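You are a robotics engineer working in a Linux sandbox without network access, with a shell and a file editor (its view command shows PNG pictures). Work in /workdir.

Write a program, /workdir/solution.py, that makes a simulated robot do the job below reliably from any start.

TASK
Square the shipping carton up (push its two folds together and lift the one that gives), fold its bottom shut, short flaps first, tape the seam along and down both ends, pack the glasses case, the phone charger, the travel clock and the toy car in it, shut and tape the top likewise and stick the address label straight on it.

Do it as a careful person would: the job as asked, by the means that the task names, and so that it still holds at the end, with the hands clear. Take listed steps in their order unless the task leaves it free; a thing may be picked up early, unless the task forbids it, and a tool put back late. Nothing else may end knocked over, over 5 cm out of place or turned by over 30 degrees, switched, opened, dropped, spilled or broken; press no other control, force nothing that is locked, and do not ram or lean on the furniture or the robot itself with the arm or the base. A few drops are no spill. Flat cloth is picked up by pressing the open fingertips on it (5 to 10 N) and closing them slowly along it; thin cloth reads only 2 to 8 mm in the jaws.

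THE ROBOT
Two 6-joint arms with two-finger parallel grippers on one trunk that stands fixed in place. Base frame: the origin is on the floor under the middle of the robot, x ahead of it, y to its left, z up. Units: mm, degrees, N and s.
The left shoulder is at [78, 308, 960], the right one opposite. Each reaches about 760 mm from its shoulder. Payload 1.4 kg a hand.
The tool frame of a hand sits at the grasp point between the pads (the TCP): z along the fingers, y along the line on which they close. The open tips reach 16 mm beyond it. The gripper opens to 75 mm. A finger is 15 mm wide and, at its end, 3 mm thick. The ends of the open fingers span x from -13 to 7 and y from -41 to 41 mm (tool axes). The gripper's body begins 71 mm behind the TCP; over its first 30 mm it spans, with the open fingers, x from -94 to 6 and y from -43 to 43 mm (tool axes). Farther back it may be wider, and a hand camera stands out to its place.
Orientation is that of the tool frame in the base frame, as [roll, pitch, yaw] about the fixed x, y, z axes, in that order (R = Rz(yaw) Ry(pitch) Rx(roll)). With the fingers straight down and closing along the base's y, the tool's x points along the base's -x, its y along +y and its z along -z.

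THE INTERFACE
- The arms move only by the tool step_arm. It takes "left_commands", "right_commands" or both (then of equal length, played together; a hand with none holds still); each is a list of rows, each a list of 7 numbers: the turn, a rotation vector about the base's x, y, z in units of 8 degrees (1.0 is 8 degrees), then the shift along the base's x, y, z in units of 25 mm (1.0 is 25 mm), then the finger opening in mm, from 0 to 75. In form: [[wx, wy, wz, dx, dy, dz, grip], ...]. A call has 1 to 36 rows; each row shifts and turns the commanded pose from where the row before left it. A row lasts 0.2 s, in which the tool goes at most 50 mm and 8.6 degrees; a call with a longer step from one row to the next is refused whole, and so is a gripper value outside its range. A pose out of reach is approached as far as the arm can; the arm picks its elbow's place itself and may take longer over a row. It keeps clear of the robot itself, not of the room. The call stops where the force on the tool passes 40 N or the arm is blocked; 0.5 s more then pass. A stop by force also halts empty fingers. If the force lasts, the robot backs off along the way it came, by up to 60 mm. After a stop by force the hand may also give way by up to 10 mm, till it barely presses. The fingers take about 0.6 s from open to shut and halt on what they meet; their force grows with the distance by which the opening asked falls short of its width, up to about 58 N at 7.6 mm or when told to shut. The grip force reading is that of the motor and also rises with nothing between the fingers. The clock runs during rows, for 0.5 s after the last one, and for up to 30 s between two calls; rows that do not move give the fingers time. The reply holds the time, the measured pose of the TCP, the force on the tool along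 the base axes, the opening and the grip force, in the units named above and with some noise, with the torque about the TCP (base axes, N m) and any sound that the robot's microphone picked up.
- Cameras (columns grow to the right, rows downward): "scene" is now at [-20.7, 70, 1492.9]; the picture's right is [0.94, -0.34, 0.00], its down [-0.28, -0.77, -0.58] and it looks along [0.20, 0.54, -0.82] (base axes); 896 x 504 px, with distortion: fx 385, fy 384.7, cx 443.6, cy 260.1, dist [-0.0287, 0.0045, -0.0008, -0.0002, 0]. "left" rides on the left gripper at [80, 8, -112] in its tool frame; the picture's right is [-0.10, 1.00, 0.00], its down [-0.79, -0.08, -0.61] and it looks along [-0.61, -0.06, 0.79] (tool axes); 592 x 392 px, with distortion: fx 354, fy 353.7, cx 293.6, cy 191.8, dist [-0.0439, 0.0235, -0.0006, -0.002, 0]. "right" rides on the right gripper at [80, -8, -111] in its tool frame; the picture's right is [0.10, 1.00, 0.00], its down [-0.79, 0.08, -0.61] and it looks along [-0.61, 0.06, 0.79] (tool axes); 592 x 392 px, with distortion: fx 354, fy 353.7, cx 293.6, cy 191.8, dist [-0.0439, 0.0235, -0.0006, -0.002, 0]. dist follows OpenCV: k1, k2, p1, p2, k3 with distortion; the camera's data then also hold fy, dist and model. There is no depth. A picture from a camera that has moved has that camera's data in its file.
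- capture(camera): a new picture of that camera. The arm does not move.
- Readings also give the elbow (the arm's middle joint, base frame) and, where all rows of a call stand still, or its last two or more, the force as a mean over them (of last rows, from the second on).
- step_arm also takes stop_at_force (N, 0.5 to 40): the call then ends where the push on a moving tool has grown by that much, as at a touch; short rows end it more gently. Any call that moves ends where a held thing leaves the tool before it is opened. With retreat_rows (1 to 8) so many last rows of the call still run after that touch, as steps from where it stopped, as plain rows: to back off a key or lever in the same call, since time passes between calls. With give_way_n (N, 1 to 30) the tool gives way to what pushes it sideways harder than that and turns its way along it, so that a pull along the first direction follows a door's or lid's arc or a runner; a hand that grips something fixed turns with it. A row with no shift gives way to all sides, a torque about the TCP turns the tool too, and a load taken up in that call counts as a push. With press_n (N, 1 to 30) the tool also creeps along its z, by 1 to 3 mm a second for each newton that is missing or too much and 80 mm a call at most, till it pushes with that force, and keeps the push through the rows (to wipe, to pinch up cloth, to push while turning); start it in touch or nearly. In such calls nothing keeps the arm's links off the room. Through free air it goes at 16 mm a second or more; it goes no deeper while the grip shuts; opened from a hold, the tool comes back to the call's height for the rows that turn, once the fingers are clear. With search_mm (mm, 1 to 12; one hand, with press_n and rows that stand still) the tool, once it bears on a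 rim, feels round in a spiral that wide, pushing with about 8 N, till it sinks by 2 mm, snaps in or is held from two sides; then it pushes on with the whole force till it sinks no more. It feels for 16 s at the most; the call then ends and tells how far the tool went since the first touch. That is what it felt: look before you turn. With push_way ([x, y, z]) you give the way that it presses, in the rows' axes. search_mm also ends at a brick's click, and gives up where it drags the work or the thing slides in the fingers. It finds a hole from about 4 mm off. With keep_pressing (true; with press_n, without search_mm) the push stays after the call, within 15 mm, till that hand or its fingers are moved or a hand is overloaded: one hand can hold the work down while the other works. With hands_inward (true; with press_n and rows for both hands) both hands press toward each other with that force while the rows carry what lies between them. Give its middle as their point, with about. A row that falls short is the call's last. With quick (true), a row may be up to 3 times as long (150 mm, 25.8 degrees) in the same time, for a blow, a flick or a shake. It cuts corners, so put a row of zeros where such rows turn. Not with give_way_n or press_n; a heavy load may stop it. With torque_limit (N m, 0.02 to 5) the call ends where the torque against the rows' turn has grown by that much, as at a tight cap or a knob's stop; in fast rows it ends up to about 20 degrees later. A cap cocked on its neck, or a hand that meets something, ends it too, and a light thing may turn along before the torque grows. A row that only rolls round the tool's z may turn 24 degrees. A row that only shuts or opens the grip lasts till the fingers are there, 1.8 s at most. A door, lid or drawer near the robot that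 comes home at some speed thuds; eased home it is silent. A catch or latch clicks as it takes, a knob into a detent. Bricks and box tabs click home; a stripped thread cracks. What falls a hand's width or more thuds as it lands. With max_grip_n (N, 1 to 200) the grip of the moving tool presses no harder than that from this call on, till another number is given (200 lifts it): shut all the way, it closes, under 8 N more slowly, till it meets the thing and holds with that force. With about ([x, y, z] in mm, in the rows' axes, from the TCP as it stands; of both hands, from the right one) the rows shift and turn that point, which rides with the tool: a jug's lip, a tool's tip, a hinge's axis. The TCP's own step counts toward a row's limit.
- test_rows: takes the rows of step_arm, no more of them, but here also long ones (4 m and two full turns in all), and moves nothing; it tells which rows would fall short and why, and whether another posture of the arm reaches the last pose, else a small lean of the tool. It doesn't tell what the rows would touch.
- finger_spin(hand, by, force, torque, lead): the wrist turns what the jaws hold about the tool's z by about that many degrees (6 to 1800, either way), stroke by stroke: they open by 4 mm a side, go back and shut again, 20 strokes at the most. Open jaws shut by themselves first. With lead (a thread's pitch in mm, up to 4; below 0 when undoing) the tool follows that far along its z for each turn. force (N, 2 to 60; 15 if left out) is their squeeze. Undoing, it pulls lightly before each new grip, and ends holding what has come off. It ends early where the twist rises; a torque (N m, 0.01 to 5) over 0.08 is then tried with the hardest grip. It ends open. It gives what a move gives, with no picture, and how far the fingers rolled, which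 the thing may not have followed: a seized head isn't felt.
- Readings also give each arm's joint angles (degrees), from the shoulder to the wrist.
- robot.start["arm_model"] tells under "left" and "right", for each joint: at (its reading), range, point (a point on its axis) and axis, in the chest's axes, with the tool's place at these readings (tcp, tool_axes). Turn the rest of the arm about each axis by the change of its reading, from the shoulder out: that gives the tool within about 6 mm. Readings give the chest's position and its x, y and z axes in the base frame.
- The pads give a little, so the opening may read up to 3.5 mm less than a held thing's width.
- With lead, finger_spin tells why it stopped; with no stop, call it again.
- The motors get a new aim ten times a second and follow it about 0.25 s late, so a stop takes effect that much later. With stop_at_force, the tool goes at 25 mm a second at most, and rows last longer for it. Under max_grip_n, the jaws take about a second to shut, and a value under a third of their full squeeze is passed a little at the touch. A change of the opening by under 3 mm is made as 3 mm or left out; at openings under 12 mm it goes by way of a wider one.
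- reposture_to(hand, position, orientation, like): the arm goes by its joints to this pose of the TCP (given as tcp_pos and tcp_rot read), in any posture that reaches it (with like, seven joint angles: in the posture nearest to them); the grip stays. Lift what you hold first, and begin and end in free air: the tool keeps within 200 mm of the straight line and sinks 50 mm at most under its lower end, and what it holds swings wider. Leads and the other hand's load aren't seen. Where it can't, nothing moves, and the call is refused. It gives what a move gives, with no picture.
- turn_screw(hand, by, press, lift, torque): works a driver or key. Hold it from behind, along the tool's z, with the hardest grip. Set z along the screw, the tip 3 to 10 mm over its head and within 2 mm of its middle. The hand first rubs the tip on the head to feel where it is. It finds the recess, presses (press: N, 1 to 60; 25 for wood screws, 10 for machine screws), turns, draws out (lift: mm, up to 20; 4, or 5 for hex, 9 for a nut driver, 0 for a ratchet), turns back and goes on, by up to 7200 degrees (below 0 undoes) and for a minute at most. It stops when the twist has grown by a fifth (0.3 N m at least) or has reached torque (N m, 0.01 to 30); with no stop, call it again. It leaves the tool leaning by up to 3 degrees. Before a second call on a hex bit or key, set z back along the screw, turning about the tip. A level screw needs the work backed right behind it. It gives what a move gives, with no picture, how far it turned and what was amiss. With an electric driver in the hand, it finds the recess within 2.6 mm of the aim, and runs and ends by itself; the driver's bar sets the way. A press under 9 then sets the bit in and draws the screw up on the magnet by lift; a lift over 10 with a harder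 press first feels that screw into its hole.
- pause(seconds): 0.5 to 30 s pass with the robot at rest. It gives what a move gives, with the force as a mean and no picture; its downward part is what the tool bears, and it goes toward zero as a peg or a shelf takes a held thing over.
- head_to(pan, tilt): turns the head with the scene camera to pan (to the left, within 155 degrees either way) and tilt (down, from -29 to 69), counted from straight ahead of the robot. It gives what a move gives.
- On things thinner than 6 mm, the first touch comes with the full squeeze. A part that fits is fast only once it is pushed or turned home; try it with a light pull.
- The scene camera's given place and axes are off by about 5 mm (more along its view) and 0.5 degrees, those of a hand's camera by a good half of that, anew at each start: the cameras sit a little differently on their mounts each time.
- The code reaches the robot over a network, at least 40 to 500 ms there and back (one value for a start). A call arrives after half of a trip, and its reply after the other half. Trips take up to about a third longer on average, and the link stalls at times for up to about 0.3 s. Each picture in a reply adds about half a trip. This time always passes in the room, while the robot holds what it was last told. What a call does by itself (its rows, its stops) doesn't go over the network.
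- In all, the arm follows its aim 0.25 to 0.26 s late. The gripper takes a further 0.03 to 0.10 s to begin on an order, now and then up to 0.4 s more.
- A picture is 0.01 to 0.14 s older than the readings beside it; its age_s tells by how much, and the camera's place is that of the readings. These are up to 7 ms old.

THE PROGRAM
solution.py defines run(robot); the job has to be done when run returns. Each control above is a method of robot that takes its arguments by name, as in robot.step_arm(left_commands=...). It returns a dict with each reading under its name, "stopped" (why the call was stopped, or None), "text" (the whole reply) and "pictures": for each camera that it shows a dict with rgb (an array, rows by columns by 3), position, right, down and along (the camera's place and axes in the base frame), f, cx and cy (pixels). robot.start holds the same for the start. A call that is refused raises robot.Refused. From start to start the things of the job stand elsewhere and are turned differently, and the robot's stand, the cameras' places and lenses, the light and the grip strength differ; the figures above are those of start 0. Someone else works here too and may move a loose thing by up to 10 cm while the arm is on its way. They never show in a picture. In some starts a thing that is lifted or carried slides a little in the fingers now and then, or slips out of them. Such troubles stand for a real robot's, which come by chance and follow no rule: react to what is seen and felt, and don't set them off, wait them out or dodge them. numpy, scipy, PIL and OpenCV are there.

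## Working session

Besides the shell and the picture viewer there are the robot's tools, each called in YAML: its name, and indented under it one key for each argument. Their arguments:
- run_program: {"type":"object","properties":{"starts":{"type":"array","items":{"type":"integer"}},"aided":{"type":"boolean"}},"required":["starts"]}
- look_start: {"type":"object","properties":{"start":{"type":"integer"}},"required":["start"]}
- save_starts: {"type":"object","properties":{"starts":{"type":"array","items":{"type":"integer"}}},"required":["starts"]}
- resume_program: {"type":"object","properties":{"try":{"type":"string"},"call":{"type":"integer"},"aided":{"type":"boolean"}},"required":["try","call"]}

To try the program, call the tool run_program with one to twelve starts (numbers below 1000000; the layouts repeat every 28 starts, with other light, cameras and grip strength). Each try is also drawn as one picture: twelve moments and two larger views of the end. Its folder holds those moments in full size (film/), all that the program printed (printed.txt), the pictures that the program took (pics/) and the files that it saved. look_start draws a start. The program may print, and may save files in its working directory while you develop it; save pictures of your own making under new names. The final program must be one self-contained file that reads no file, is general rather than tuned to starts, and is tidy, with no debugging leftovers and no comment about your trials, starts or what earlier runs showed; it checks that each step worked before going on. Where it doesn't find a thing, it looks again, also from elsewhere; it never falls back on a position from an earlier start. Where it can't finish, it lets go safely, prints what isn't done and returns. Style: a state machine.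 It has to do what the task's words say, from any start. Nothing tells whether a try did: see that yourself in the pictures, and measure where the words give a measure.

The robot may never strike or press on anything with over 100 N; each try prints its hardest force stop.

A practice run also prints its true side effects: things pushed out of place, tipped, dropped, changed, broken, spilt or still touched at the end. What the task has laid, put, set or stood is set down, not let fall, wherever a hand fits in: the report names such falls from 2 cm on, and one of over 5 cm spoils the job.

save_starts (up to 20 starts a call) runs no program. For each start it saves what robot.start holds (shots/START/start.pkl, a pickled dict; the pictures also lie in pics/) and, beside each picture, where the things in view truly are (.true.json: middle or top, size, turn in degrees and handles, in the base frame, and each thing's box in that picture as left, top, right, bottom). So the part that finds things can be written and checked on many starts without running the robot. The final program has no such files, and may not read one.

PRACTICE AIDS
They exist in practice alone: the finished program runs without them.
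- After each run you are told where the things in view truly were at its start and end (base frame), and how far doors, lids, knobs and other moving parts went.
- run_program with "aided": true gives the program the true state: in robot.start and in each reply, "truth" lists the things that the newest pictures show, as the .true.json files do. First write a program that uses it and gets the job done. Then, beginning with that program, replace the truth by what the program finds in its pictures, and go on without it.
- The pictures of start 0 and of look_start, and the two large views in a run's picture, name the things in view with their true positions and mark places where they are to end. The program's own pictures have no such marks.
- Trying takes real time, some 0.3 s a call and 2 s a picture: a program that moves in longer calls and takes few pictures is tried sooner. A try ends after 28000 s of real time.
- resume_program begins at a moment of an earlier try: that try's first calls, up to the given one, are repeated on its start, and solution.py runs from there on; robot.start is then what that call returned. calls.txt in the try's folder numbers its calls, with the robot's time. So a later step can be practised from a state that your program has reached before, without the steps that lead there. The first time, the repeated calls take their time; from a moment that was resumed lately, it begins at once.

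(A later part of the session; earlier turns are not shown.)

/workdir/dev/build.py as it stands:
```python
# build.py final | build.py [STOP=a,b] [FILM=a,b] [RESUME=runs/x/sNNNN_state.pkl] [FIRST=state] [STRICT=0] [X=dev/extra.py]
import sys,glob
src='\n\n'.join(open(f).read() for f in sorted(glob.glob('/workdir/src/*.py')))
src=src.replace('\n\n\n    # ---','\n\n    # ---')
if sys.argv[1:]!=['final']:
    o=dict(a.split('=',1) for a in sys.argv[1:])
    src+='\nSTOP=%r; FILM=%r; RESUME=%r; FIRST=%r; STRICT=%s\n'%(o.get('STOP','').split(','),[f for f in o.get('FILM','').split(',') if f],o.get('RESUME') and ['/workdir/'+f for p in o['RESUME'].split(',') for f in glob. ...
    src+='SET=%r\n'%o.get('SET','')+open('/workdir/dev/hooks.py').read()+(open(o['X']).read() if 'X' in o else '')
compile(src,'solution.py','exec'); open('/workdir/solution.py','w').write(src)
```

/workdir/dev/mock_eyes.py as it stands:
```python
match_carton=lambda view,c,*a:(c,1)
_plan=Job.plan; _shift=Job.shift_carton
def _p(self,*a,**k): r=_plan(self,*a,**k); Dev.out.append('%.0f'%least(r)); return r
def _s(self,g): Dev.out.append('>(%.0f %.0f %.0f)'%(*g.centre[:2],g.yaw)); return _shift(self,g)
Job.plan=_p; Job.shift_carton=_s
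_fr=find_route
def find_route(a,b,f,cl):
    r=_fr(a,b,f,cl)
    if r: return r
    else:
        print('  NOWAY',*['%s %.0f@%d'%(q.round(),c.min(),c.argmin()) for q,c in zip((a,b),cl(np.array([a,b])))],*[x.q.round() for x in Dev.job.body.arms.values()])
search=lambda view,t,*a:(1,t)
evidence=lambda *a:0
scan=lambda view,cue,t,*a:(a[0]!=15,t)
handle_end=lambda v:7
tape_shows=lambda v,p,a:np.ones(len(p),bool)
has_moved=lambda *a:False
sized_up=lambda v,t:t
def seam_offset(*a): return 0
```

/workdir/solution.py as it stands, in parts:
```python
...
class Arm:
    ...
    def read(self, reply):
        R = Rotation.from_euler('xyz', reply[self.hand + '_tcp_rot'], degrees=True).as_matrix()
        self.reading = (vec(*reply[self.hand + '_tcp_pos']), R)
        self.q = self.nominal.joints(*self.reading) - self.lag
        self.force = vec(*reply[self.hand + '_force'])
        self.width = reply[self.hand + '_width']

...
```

```bash
cd /workdir && ls && awk 'length>120' src/*.py | head && wc -l src/*.py
```

```text
dev
pics
runs
settle.txt
shots
solution.py
src
src_074
src_079
src_091
src_093
src_095
src_100
src_105
src_108
src_113
start0
   183 src/a_maths.py
   462 src/b_arms.py
    93 src/c_plan.py
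   277 src/d_sight.py
   318 src/e_things.py
   449 src/f_moves.py
   619 src/g_job.py
     3 src/z_run.py
  2404 total
```

```bash
cd /workdir && grep -n "def sliding" -A75 src/f_moves.py && grep -n "def slide\b" -A40 src/g_job.py
```

```text
264:def sliding(thing, goal, near):
265-    """A hand takes a good by its sides, or the lying gun by its handle or else its roller, and slides it to a goal."""
266-    def ways(hand, hold, turns, grip, leeway=0, most_lean=42, room=AMPLE):
267-        def path(lean, aside, face, off, turn):
268-            R = rot(Z, turn) @ axes(leaning(X, lean) + Y * sin(aside), X * np.sign(face))
269-            first, last = (Aim(at.point(*hold) + heading(at.yaw + turn) * off, at.R @ R, grip=grip, near=near)
270-                           for at in (thing, goal))
271-            before, after = (aim.by(Z * 35 - aim.R[..., 2] * 30) for aim in (first, last))
272-            return [before, first, first.by(grip=0), first.by(grip=0, push=Z * 3), last.by(grip=0, push=Z * 3),
273-                    last.by(grip=0), last, after]
274-
275-        return {hand: Ways(path, (-12, 15, most_lean), (-27, 0, 27), FACES, (-leeway, 0, leeway), turns, room=room)}
276-
277-    good = GOODS.get(thing.name)
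278-    if good:
279-        return [ways(hand, Z * 29, [good.turn] * 3, good.width + 12, good.leeway) for hand in HANDS]
280-    return [*(ways(hand, GUN_HOLD, (0, 0, 0), 50) for hand in HANDS),
281-            ways('left', GUN_NOSE + Z * 8, (100, 150, 200), 60, most_lean=65, room=SCANT)]
282-
283-
284-def seam_offset(view, hold, carton):
285-    """How far aside the roller has to go to meet the seam, by where the hand's camera shows the gun and the carton.
286-
287-    The gun pivots in the jaws, and its roller is twice as far from them as its roll.
288-    """
289-    R = hold.R @ GUN_AXES.T
290-    origin = hold.tcp - R @ GUN_HOLD
291-    shift, (share,) = fit_edges(lambda shift: [(view, TAPE_ROLL.placed(origin + R @ shift, R))], [brownness(view)],
292-                                vec(3, 3, 10), (22, 12, 6, 3), spacing=2)
293-    if share < 0.2:
294-        raise Setback('the tape gun sits badly in the hand')
295-    seen, share = refine(view, carton, cardboard(view), (14, 8, 5, 3), SHAPES['gun'].placed(origin, R))
296-    seam = seen.point(-LENGTH / 3, 0, 0) if share > 0.55 else carton.centre
297-    return dot(seam - carton.centre - 2 * R @ shift, carton.R[:, 1])
298-
299-
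300-def taping(carton, offset=0.0):
301-    """The right hand holds the near flap down; the roller shuts the far one and tapes to the near end and down it."""
302-    shut = with_flaps(carton, short=90, long=90)
303-    far, near = shut.flap(1), shut.flap(3)
304-    ahead, across = -carton.R[:, 0], carton.R[:, 1]
305-
306-    def rolling(along, up, lean, forward, down):
307-        R = axes(-across, leaning(-ahead, lean)) @ GUN_AXES
308-        return Aim(on_seam(carton, along, up) + across * offset, R, ROLLER, ahead * forward - Z * down, 0)
309-
310-    def gun(lean):
311-        landing = [rolling(22, up, lean, 0, down).by(FLAP * (far.radial(max(angle, carton.upper[1])) - far.inward))
312-                   for angle, up, down in ((45, 35, 0), (45, 15, 0), (60, 12, 4), (75, 12, 6), (90, 12, 11))]
313-        return landing[:1] * 4 + landing + [rolling(*stage) for stage in STROKE + STROKE[-1:]]
314-
315-    def holder(along, lean, toward, roll):
316-        R = axes(leaning(heading(carton.yaw + toward), lean), heading(roll))
317-        angles = np.maximum((45, 48, 62, 76, 90, 90), 90 * (carton.upper[3] > 80))
318-        aims = [Aim(near.point(angle, 55, off, along), R, TIP, near.normal(angle) * -force, 0,
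319-                    shut.blocks + Blocks(near.block(angle), far.block(45)))
320-                for angle, off, force in zip(angles, (25, 5, 5, 5, 3, 25), (0, 1, 3, 6, 14, 0))]
321-        against = [aims[-2].by(brace=ahead * -0.65 * forward) for *_, forward, _ in STROKE]
322-        return aims[:-1] + aims[-2:-1] * 4 + against + aims[-1:]
323-
324-    return {'left': Ways(gun, (40, 48, 58), load=GUN),
325-            'right': Ways(holder, (0, 60, 92), (0, 10, 55), (30, 90, 200), (90, 200, 330))}
326-
327-
328-def peering(hand, point, carton, slant=NONE, along=None):
329-    """A hand's camera looks at a point, as nearly as may be from above or at a given slant.
330-
331-    A long thing shows whole only if the picture's rows run along it.
332-    """
333-    def path(tilt_x, tilt_y, roll, distance):
334-        R = axes(X * sin(tilt_x) + Y * sin(tilt_y) - Z + slant, heading(roll)) @ axes(CLEAR_SIGHT, X).T
335-        return [Aim(point, R, CAMERA_AT + CLEAR_SIGHT * distance, grip=75, near=carton.blocks)]
336-
337-    rolls = [(0, 180, 360)] if along is None else [along + side + vec(-35, 0, 35) for side in (-90, 90)]
338-    return [{hand: Ways(path, (-30, 0, 30), (-30, 0, 30), roll, (200, 230 if along is None else 280, 330))}
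339-            for roll in rolls]
378:    def slide(self, name, goals, force=200):
379-        """Slide the gun or a good to the first of some goals that a hand can take it to, and look at it there."""
380-        beside = self.things.keys() & {'carton', 'tray', *GOODS} - {name}
381-        ways_to = partial(sliding, self.things[name], near=sum((self.things[other].bulk for other in beside), Blocks()))
382-        goal = next((goal for goal in goals if self.room(ways_to(goal), name, *beside) >= self.least_room), goals[0])
383-        (hand, choice), = self.plan(ways_to(goal), name, *beside).items()
384-        self.approach(**{hand: choice.aims[0]})
385-        self.make_sure_of(name, hand if name in GOODS else 'scene')
386-        self.body.go(step=6, turn=3, max_grip_n=force, **{hand: choice.aims[1:]})
387-        self.things[name] = goal
388-        return self.look_closely(name, hand if name in GOODS else 'left')
389-
390-    def slide_gun(self, goal):
391-        """Slide the gun to a goal, or part of the way."""
392-        gun, obstacles = self.things['gun'], self.obstacles('gun')
393-        stops = [gun.moved((goal.centre - gun.centre) * shift, wrap(goal.yaw - gun.yaw) * turn)
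394-                 for shift, turn in itertools.product((1, 0.7, 0.4), (0.5, 0))]
395-        self.slide('gun', [goal, *(stop for stop in stops if obstacles.gaps(stop.bulk.balls()).min() > SCANT)])
396-
397-    def look_at_gun(self):
398-        """See where the gun lies. If someone has given it another place, it belongs there from now on."""
399-        believed = self.things['gun']
400-        self.look_closely('gun', 'left')
401-        if 'gun' not in self.fallen and norm(self.things['gun'].centre - believed.centre) > 40:
402-            self.gun_home = self.things['gun']
403-
404-    def take_gun(self):
405-        """Pick the tape gun up; tell how its handle sits in the jaws."""
406-        self.look_at_gun()
407-        body, carton, rest = self.body, self.things['carton'], self.handy_place()
408-        for _ in range(3):
409-            if self.room(fetching(self.things['gun'], carton), 'gun') < self.least_room:
410-                self.slide_gun(rest)
411-        above, grasp = self.plan(fetching(self.things['gun'], carton), 'gun')['left'].aims
412-        way_back = self.plan(fetching(rest, carton), 'gun')['left'].aims
413-        self.approach(left=above)
414-        self.make_sure_of('gun')
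415-        body.reach(left=grasp, step=12)
416-        body.set_grip(left=0)
417-        if not 15 < body.left.width < 30:
418-            raise Setback('the hand has missed the tape gun')
```

```bash
cd /workdir && ls runs/113_start118/ | head -40 && python3 dev/build.py RESUME='113_start118/s0288*' STOP=tip_over STRICT=6 && python3 -c "import ast;ast.parse(open('solution.py').read())" && wc -l solution.py
```

```text
calls.txt
film
film.png
log.txt
pics
printed.txt
s0000_look_round.pkl
s0006_calibrate.pkl
s0053_square_up.pkl
s0091_tip_over.pkl
s0101_fold_short_flaps.pkl
s0109_recover.pkl
s0117_fold_short_flaps.pkl
s0145_fold_long_flaps.pkl
s0185_tape.pkl
s0227_tape.pkl
s0279_recover.pkl
s0288_tape.pkl
s0302_recover.pkl
s0310_tape.pkl
s0327_recover.pkl
s0335_tape.pkl
s0338_recover.pkl
s0346_tape.pkl
s0364_recover.pkl
s0372_tape.pkl
settle.txt
shots.pkl
solution.py
2534 solution.py
```

resume_program:
  try: "113_start118"
  call: 288
  aided: true

```text
start 118: the program ran to its end; ended at 939 s after 75 calls; force stops 0; side effects: none; picture: runs/117_start118/film.png
truly, at the start (base frame, mm): shipping carton middle [527.0, 34.0, 742.0], turned -101.0 degrees; glasses case middle [545.0, -399.0, 762.0], turned -113.0 degrees; shipping carton inside top [483.0, 43.0, 818.0], turned -101.0 degrees; phone charger middle [496.0, -291.0, 758.0], turned -119.0 degrees; travel clock middle [461.0, -358.0, 772.0], turned -110.0 degrees; toy car middle [427.0, -428.0, 763.0], turned -112.0 degrees; address label middle [718.0, -343.0, 815.0], turned -68.0 degrees; shipping carton right bottom flap middle [408.0, -131.0, 744.0], turned to -0.0 degrees (shut 90.0, open 0.0); shipping carton back bottom flap middle [411.0, -96.0, 751.0], turned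 to 0.0 degrees (shut 90.0, open 0.0); shipping carton front bottom flap middle [440.0, 51.0, 742.0], turned to 0.0 degrees (shut 90.0, open 0.0); shipping carton left bottom flap middle [450.0, 85.0, 748.0], turned to 0.0 degrees (shut 90.0, open 0.0); shipping carton right wall middle [491.0, -147.0, 744.0], turned to 2.0 degrees (shut 90.0, open 0.0); shipping carton back wall middle [498.0, -113.0, 751.0], turned to 178.0 degrees (shut 90.0, open 0.0); lost property tray middle [503.0, -380.0, 747.0], turned -115.0 degrees; shipping carton right top flap middle [575.0, -164.0, 744.0], turned to -0.0 degrees (shut 90.0, open 0.0); shipping carton left wall middle [534.0, 69.0, 748.0], turned to 2.0 degrees (shut 90.0, open 0.0)
truly, at the end (base frame, mm): shipping carton middle [631.0, 28.0, 866.0], turned 126.0 degrees; glasses case middle [545.0, -399.0, 762.0], turned -113.0 degrees; shipping carton inside top [569.0, -17.0, 911.0], turned 126.0 degrees; phone charger middle [496.0, -291.0, 758.0], turned -119.0 degrees; travel clock middle [461.0, -358.0, 772.0], turned -110.0 degrees; toy car middle [427.0, -428.0, 763.0], turned -112.0 degrees; address label middle [718.0, -343.0, 815.0], turned -68.0 degrees
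truly, parts that move: shipping carton right bottom flap turns from 90 (shut) to 0 (open) degrees: -0 at the start, -0.4 to 165.2 on the way, 90 at the end; shipping carton back bottom flap turns from 90 (shut) to 0 (open) degrees: 0 at the start, -1.7 to 90.3 on the way, 90.3 at the end; shipping carton front bottom flap turns from 90 (shut) to 0 (open) degrees: 0 at the start, 0 to 90.3 on the way, 90.2 at the end; shipping carton left bottom flap turns from 90 (shut) to 0 (open) degrees: 0 at the start, -1.1 to 165.6 on the way, 90 at the end; shipping carton right wall turns from 90 (shut) to 0 (open) degrees: 2 at the start, 2 to 135 on the way, 87.4 at the end; shipping carton back wall turns from 90 (shut) to 0 (open) degrees: 178 at the start, 45 to 178 on the way, 92.6 at the end; shipping carton right top flap turns from 90 (shut) to 0 (open) degrees: -0 at the start, -0 to 0.1 on the way, 0.1 at the end; shipping carton left wall turns from 90 (shut) to 0 (open) degrees: 2 at the start, 2 to 135 on the way, 87.4 at the end
```

```bash
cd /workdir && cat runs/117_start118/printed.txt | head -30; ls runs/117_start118
```

```text
calls.txt
film
film.png
log.txt
pics
printed.txt
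s0288_tape.pkl
s0363_tip_over.pkl
settle.txt
shots.pkl
solution.py
```

View /workdir/runs/117_start118/film.png

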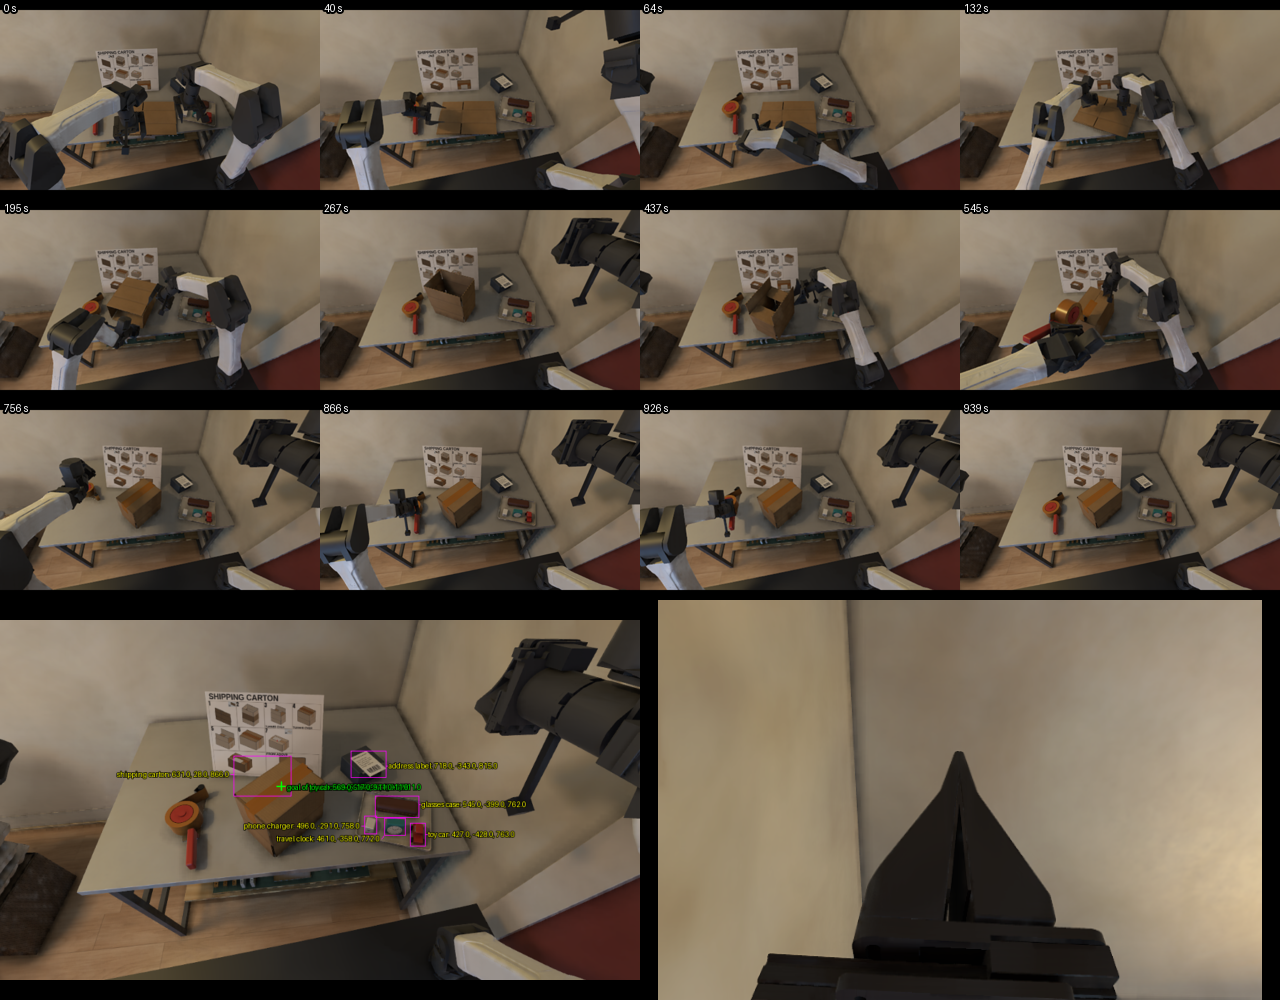

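```bash
cd /workdir && cat dev/mock.py | head -70; grep -n "def free_good" -A22 src/g_job.py; cat dev/build.py
```

```text
# dry run of solution.py from a layout, on a robot that simply follows its rows: mock.py layouts [first state]
import sys,pickle,os,glob,time,traceback
exec(compile(open('/workdir/solution.py').read(),'solution.py','exec'))
class Mock:
    class Refused(Exception): pass
    def __init__(s): s.start=pickle.load(open('/workdir/shots/27/start.pkl','rb')); s.S=dict(s.start,text='',stopped=None); s.t=0
    def step_arm(s,**k):
        for h in HANDS:
            rows=k.get(h+'_commands')
            if rows is None: continue
            assert 1<=len(rows)<=36; n=len(rows)
            for r in rows: assert len(r)==7 and 0<=r[6]<=75 and norm(vec(*r[3:6]))*25<=50 and norm(vec(*r[:3]))*8<=8.6,r
            a=Dev.job.body.arms[h]; q=a.joints(a.aim); p,R=a.nominal.pose(q+a.lag)
            if joint_room(q)<0: print('  !! joint limit',h,q,[f.name for f in traceback.extract_stack()[1:-3]])
            s.S[h+'_tcp_pos']=p; s.S[h+'_tcp_rot']=Rotation.from_matrix(R).as_euler('xyz',degrees=True); s.S[h+'_width']=max(r[6],22*(r[6]<1 and h=='left') if 'tape' in Dev.state else list(GOODS.values())[min(3,len(Dev.job.packed))].width*(r[6]<1) if Dev.state=='pack' else 0)
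        s.t+=n*.2+.8; return dict(s.S)
    def capture(s,camera): return {'text':'','pictures':{camera:s.start['pictures'][camera]}}
    def __getattr__(s,n): return lambda **k: dict(s.S)
exec(open('/workdir/dev/mock_eyes.py').read())
Dev.state=''; Dev.log=open('/tmp/mock.log','w')
for n in ([int(f[-6:-4]) for f in sorted(glob.glob('/workdir/runs/layout*.pkl'))] if sys.argv[1]=='all' else map(int,sys.argv[1].split(','))):
    j=Dev.job=Job(Mock()); j.things={k:(Carton if k=='carton' else Thing)(k,*t) for k,t in pickle.load(open('/workdir/runs/layout%02d.pkl'%n,'rb')).items()}
    j.park(); j.eyes.calibrated=True; j.gun_home=j.things['gun']; state=j.square_up; out=Dev.out=[]; t=time.time(); say('#### layout',n)
    try:
        while state and state.__name__ not in STOP and len(out)<150: out.append('|'+''.join(w[0] for w in state.__name__.split('_'))); say('==',state.__name__); Dev.state=state.__name__; pickle.dump(freeze(),open('/tmp/mock_%d_%s.pkl'%(n,state.__name__),'wb')); state(); state=j.next_state()
    except Exception as e: out.append('SETBACK %s %s'%(e,[f.name for f in traceback.extract_tb(e.__traceback__)][1:]))
    print(n,' '.join(out),'sim %.0f cpu %.0f'%(j.robot.t,time.time()-t),flush=True)
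474:    def free_good(self, name):
475-        """Look at a good closely; if it lies too near the trunk to be taken squarely, slide it out first."""
476-        view, good = self.look_closely(name, 'right'), self.things[name]
477-        gap = TRUNK.gaps(good.moved(Z * 40).bulk.balls(10)).min()
478-        return self.slide(name, [good.moved(X * (42 - gap))], GENTLE) if gap < AMPLE + 3 * self.in_a_row else view
479-
480-    def pack(self):
481-        body = self.body
482-        waiting = [name for name in GOODS if name not in self.packed]
483-        name = waiting[0]
484-
485-        def ways_at(spot, k=0):
486-            others = sum((self.things[other].bulk for other in waiting[k + 1:]), self.things['tray'].bulk)
487-            return packing(spot, self.things[waiting[k]], others, self.packed + waiting[:k])
488-
489-        def check_hold():
490-            if abs(body.right.width - GOODS[name].width) > 9:
491-                raise Setback(f'the {name} is not in the hand')
492-
493-        view = self.free_good(name)
494-        if name == 'charger':
495-            either_way = (self.things[name].moved(NONE, turn) for turn in (0, 180))
496-            self.things[name] = max(either_way, key=partial(prong_lines, view))
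# build.py final | build.py [STOP=a,b] [FILM=a,b] [RESUME=runs/x/sNNNN_state.pkl] [FIRST=state] [STRICT=0] [X=dev/extra.py]
import sys,glob
src='\n\n'.join(open(f).read() for f in sorted(glob.glob('/workdir/src/*.py')))
src=src.replace('\n\n\n    # ---','\n\n    # ---')
if sys.argv[1:]!=['final']:
    o=dict(a.split('=',1) for a in sys.argv[1:])
    src+='\nSTOP=%r; FILM=%r; RESUME=%r; FIRST=%r; STRICT=%s\n'%(o.get('STOP','').split(','),[f for f in o.get('FILM','').split(',') if f],o.get('RESUME') and ['/workdir/'+f for p in o['RESUME'].split(',') for f in glob.glob('runs/'+p)],o.get('FIRST'),o.get('STRICT','1'))
    src+='SET=%r\n'%o.get('SET','')+open('/workdir/dev/hooks.py').read()+(open(o['X']).read() if 'X' in o else '')
compile(src,'solution.py','exec'); open('/workdir/solution.py','w').write(src)
```

```bash
cd /workdir && python3 dev/build.py STRICT=6 && timeout 500 python3 dev/mock.py 13; grep -n "slide" /tmp/mock.log | head -5; cat dev/hooks.py
```

```text
  NOWAY [ 58.   8. 136.  22. 156.  88.] 11@1 [ -5. -30.  80.  50.  90.   0.] 32@38 [ 58.   8. 136.  22. 156.  88.] [ 16.  61.  59.  34.  12. -54.]
  NOWAY [ 58.   8. 136.  22. 156.  88.] 11@1 [ -5. -30.  80.  50.  90.   0.] 32@38 [ 58.   8. 136.  22. 156.  88.] [ -5. -30.  80.  50.  90.  -0.]
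  NOWAY [31. 49. 48. 51. 80. 68.] -7@4 [ -5. -30.  80.  50.  90.   0.] 32@38 [ 60. -29. 121.  80. 150. -49.] [31. 49. 48. 51. 80. 68.]
  NOWAY [31. 49. 48. 51. 80. 68.] -7@4 [ -5. -30.  80.  50.  90.   0.] 32@38 [ 60. -29. 121.  80. 150. -49.] [31. 49. 48. 51. 80. 68.]
13 |su >(450 15 -104) 25 17 |to 19 |fsf 18 |flf >(470 128 -34) 25 15 |t 25 20 20 23 23 |t >(411 -123 -70) 16 >(411 -123 -70) 25 25 25 25 23 23 25 |to >(449 -108 -99) 25 25 |to 25 |p 25 21 |p 25 >(366 -128 -49) 25 16 |p 25 SETBACK the hands have no room ['pack', 'free_good', 'slide', '_p', 'g', 'plan'] sim 578 cpu 211
# appended to the sources in development builds: logging, saving and resuming
import pickle,time,traceback,os
np.set_printoptions(precision=1,suppress=True,linewidth=220)
class Dev: truth=None; log=None; n=0; t=0; T={}; job=None; shots=None; tn={}
def say(*a):
    if Dev.log is None: Dev.log=open('log.txt','w')
    print(*[('%.1f'%x if isinstance(x,float) else x) for x in a],file=Dev.log,flush=True)
class Spy:
    def __init__(s,robot): s.r=robot; s.start=robot.start; s.Refused=robot.Refused
    def __getattr__(s,name):
        def call(**k):
            Dev.n+=1; r=getattr(s.r,name)(**k); Dev.t=r.get('time_s',Dev.t); Dev.truth=r.get('truth')
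            for t in r.get('truth') or []: n=t['name'].replace('shipping carton','C'); Dev.T[n]=t; Dev.tn[n]=Dev.n
            odd=[l[:260] for l in r['text'].split('\n') if l and not l.startswith(('taken','stops so far','time_s','chest','head p','left joints allow','right joints allow')+tuple(h+'_'+k for h in HANDS for k in ('tcp','force:','wrist','width','gripper_f','joint','elbow','mean')))]
            if odd: say('  >>',Dev.n,*odd)
            if name=='capture':
                Dev.shots=Dev.shots or open('shots.pkl','wb'); c=k['camera']
                pickle.dump((Dev.n,c,dict(r['pictures'][c],rgb=cv2.imencode('.png',np.asarray(r['pictures'][c]['rgb'],np.uint8))[1]),freeze(),r.get('truth'),[f.name for f in traceback.extract_stack()[-9:-2]],Dev.state),Dev.shots); Dev.shots.flush()
            return r
        return call
def freeze():
    j=Dev.job; return dict(arms=j.body.arms,eyes={k:v for k,v in j.eyes.__dict__.items() if k not in('robot','body')},job={k:v for k,v in j.__dict__.items() if k not in('robot','body','eyes')})
def thaw(j,d):
    for h in HANDS: j.body.arms[h].__dict__.update(d['arms'][h].__dict__)
    j.eyes.__dict__.update(d['eyes']); j.__dict__.update(d['job']); j.gun_home=j.gun_home or d['job'].get('gun_rest')
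def truth():
    T={n:t for n,t in Dev.T.items() if Dev.tn[n]==Dev.n}
    return ' '.join('%s=%.0f'%(''.join('k' if w=='back' else w[0] for w in n.split()[1:]),t['now']) for n,t in sorted(T.items()) if 'now' in t and abs(t['now'])>2.5 and abs(t['now']-90.5)>1.5 and n not in('C back wall','C left wall')[:1+(Dev.state!='square_up')])+(' C=%d,%d,%d/%d/%d'%(*T['C']['centre'],T['C']['yaw'],T['C']['tilt']) if 'C' in T else '')+''.join(' %s=%s'%(n,{k:v for k,v in t.items() if k not in('name','box','handles')}) for n,t in T.items() if 'tape' in n and 'gun' not in n)+gun_error(T)+''.join(' %s=%d,%d,%d/%d/%d'%(n.split()[1],*t['centre'],t['yaw'],t['tilt']) for n,t in T.items() if n in('glasses case','phone charger','travel clock','toy car','address label') and Dev.state in('pack','take_label','stick_label','smooth_label') and moved(n,t))
def moved(n,t,last={}):
    m=norm(last.get(n,NONE)-t['centre'])>1; last[n]=vec(*t['centre']); return m
def gun_error(T):
    a=Dev.job.body.left; t=T.get('red tape gun')
    if not t or a.load.weight<3: return ''
    g=t; C=T.get('C'); w=heading(g['yaw']-90)*sin(g['tilt'])+Z*cos(g['tilt']); u=rot(w,-10.4)@-unit(vec(*g['handles'][0])-g['centre'])
    if not C or g['tilt']<60: return ''
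    u=heading(g['yaw'])*math.sqrt(1-u[2]**2)+Z*u[2]; side=heading(g['yaw']-90); v0=cross(side,u); b=np.degrees(np.arcsin(np.clip(cos(g['tilt'])/v0[2],-1,1))); w=side*cos(b)+v0*sin(b)
    yaw=wrap(C['yaw']+45,180)-45; top=vec(*C['centre'])+heading(C['yaw']+90)*76.85*(1 if C['centre'][2]>830 else -1)+Z*52.5
    return ' R%s b%.0f y%.0f'%(((g['centre']+143*u-52*cross(w,u)-top)@rot(Z,yaw)).round().astype(int),np.degrees(np.arccos(-u[2])),g['yaw']-yaw)
_move=Body.move
def move(self,left=None,right=None,**k):
    st=[f.name for f in traceback.extract_stack()[-7:-1] if f.name!='move']; P=[[p] if isinstance(p,Aim) else list(p or []) for p in (left,right)]; left,right=P
    if max(map(len,P))>1 and 'follow' not in st and any(n in st for n in FILM):
        for i in range(max(map(len,P))):
            r=move(self,*[p and p[min(i,len(p)-1)] for p in P],**k)
            if r: break
        return r
    r=_move(self,left,right,**k)
    if 'follow' not in st and 'settle' not in st:
        say('%d %s'%(Dev.n,[n for n in st if n not in('go','reach')][-1][:4]),*['%s %d,%d,%d p%.0f w%.0f'%(a.hand[0],*a.miss().round(),norm(a.aim.push),a.width) for a,p in zip(self.arms.values(),(left,right)) if p],truth())
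        if FILM and any(n in st for n in FILM): [self.robot.capture(camera=c) for c in ('scene','right','left') if c=='scene' or c in FILM]
    return r
Body.move=move
_corr=Arm.correct; _settle=Body.settle
def corr(a): Dev.sl.append('%s%.1f'%(a.hand[0],norm(a.miss()))); _corr(a)
def settle(b,*h,**k):
    Dev.sl=[]; _settle(b,*h,**k); print(Dev.n,Dev.state,*Dev.sl,'=',*['%.1f'%norm(b.arms[x].miss()) for x in h],file=open('settle.txt','a'))
Arm.correct=corr; Body.settle=settle; Dev.state=''
_re=Body.restate
def restate(b,a):
    p=a.reading[0]; _re(b,a)
    if norm(a.reading[0]-p)>2 or a.adrift: say('  restate',a.hand[0],(a.reading[0]-p).round(),a.adrift)
Body.restate=restate
def tell(c): return '(%.0f %.0f %.1f) %s c%.0f %s'%(*c.centre[:2],c.yaw,'LS'[not c.lying],c.corner,np.round(c.upper).astype(int))
_match=match_carton
def match_carton(view,g,*a):
    c,sh=_match(view,g,*a); e=''
    if Dev.tn.get('C')==Dev.n: k=1 if any(c.lower) else 3; e='err %s %.1f'%(((c.flap(k).hinge+c.flap(k,-1).hinge)/2-Dev.T['C']['centre']).round(),c.yaw-Dev.T['C']['yaw'])
    say('  seen',Dev.n,tell(g),'->',tell(c),'%.2f'%sh,e,truth().split(' C=')[0]); return c,sh
_search=search
def search(view,t,*a,**k):
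    sc,f=_search(view,t,*a,**k)
    if Dev.n>50: say('  found',Dev.n,t.name,'%.2f'%sc,(f.centre-t.centre)[:2],'%.0f'%(f.yaw-t.yaw))
    return sc,f
_fe=fit_edges
def fit_edges(m,cues,*a,**k):
    r=_fe(m,cues,*a,**k)
    if len(cues)>5: say('  shares',*['%.0f'%(100*s) for s in np.percentile(r[1],(0,25,50))])
    return r
_sv=survey
def survey(v): r=_sv(v); say('  survey',*['%s %.2f'%(n,s) for n,(s,t) in r.items() if s<CONVINCING[n]+.06]); return r
_he=handle_end
def handle_end(v): r=_he(v); say('  handle',float(r)); return r
_ts=tape_shows
def tape_shows(*a): r=_ts(*a); say('  tape',''.join('.#'[int(x)] for x in r)); return r
def brief(ch): return ' '.join('%s %.0f/%.0f %s'%(h[0],c.room,c.merit,c.numbers.round().astype(int)) for h,c in ch.items())
def spy(cls,name,show):
    f=getattr(cls,name)
    def g(*a,**k): r=f(*a,**k); say('  '+name,show(r)); return r
    setattr(cls,name,g)
spy(Job,'plan',brief); spy(Body,'feel',lambda r:r)
Aim.brace=NONE
def register():
    import sys,types
    m=sys.modules.setdefault('prog',types.ModuleType('prog'))
    for c in (Chain,Arm,Aim,Load,Thing,Carton,Blocks,View,Flap): c.__module__='prog'; setattr(m,c.__name__,c)
register()
def run(robot):
    robot=Spy(robot)
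    if 'left_tcp_pos' not in robot.start: robot.start=robot.pause(seconds=0.5)
    job=Dev.job=Job(robot); state=job.look_round
    if RESUME:
        off=lambda s:sum(norm(s[2]['arms'][h].reading[0]-job.body.arms[h].reading[0]) for h in HANDS)
        n,name,d=st=min((pickle.load(open(f,'rb')) for f in RESUME),key=off); say('resumed',n,name,float(off(st))); [a.__dict__.update(adrift=True) for a in job.body.arms.values()]; thaw(job,d); Dev.n+=n; exec(SET); state=getattr(job,FIRST or name,None) or job.next_state()
    fails=0
    while state and state.__name__ not in STOP:
        job.in_a_row=fails; job.body.left.adrift=job.body.right.adrift=True; Dev.state=state.__name__; pickle.dump((Dev.n,state.__name__,freeze()),open('s%04d_%s.pkl'%(Dev.n,state.__name__),'wb')); say('==',state.__name__,Dev.n,'t',Dev.t,'cpu',time.process_time())
        try: state(); fails*=state==job.recover; state=job.next_state()
        except Exception as e:
            say(traceback.format_exc()[-700:] if not isinstance(e,Setback) else 'SETBACK %s %s'%(e,[f.name for f in traceback.extract_tb(e.__traceback__)][1:])); print(Dev.n,state.__name__,str(e)[:50]); fails+=1; job.setbacks+=1; state=job.recover
            if fails>=STRICT or not isinstance(e,Setback): return
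    name=state.__name__ if state else 'end'; pickle.dump((Dev.n,name,freeze()),open('s%04d_%s.pkl'%(Dev.n,name),'wb')); say('== stop',name,Dev.n,Dev.t)
    try: 'extra' in globals() and extra(job)
    except Exception as e: say(traceback.format_exc()[-700:]); print('extra failed',e)
```

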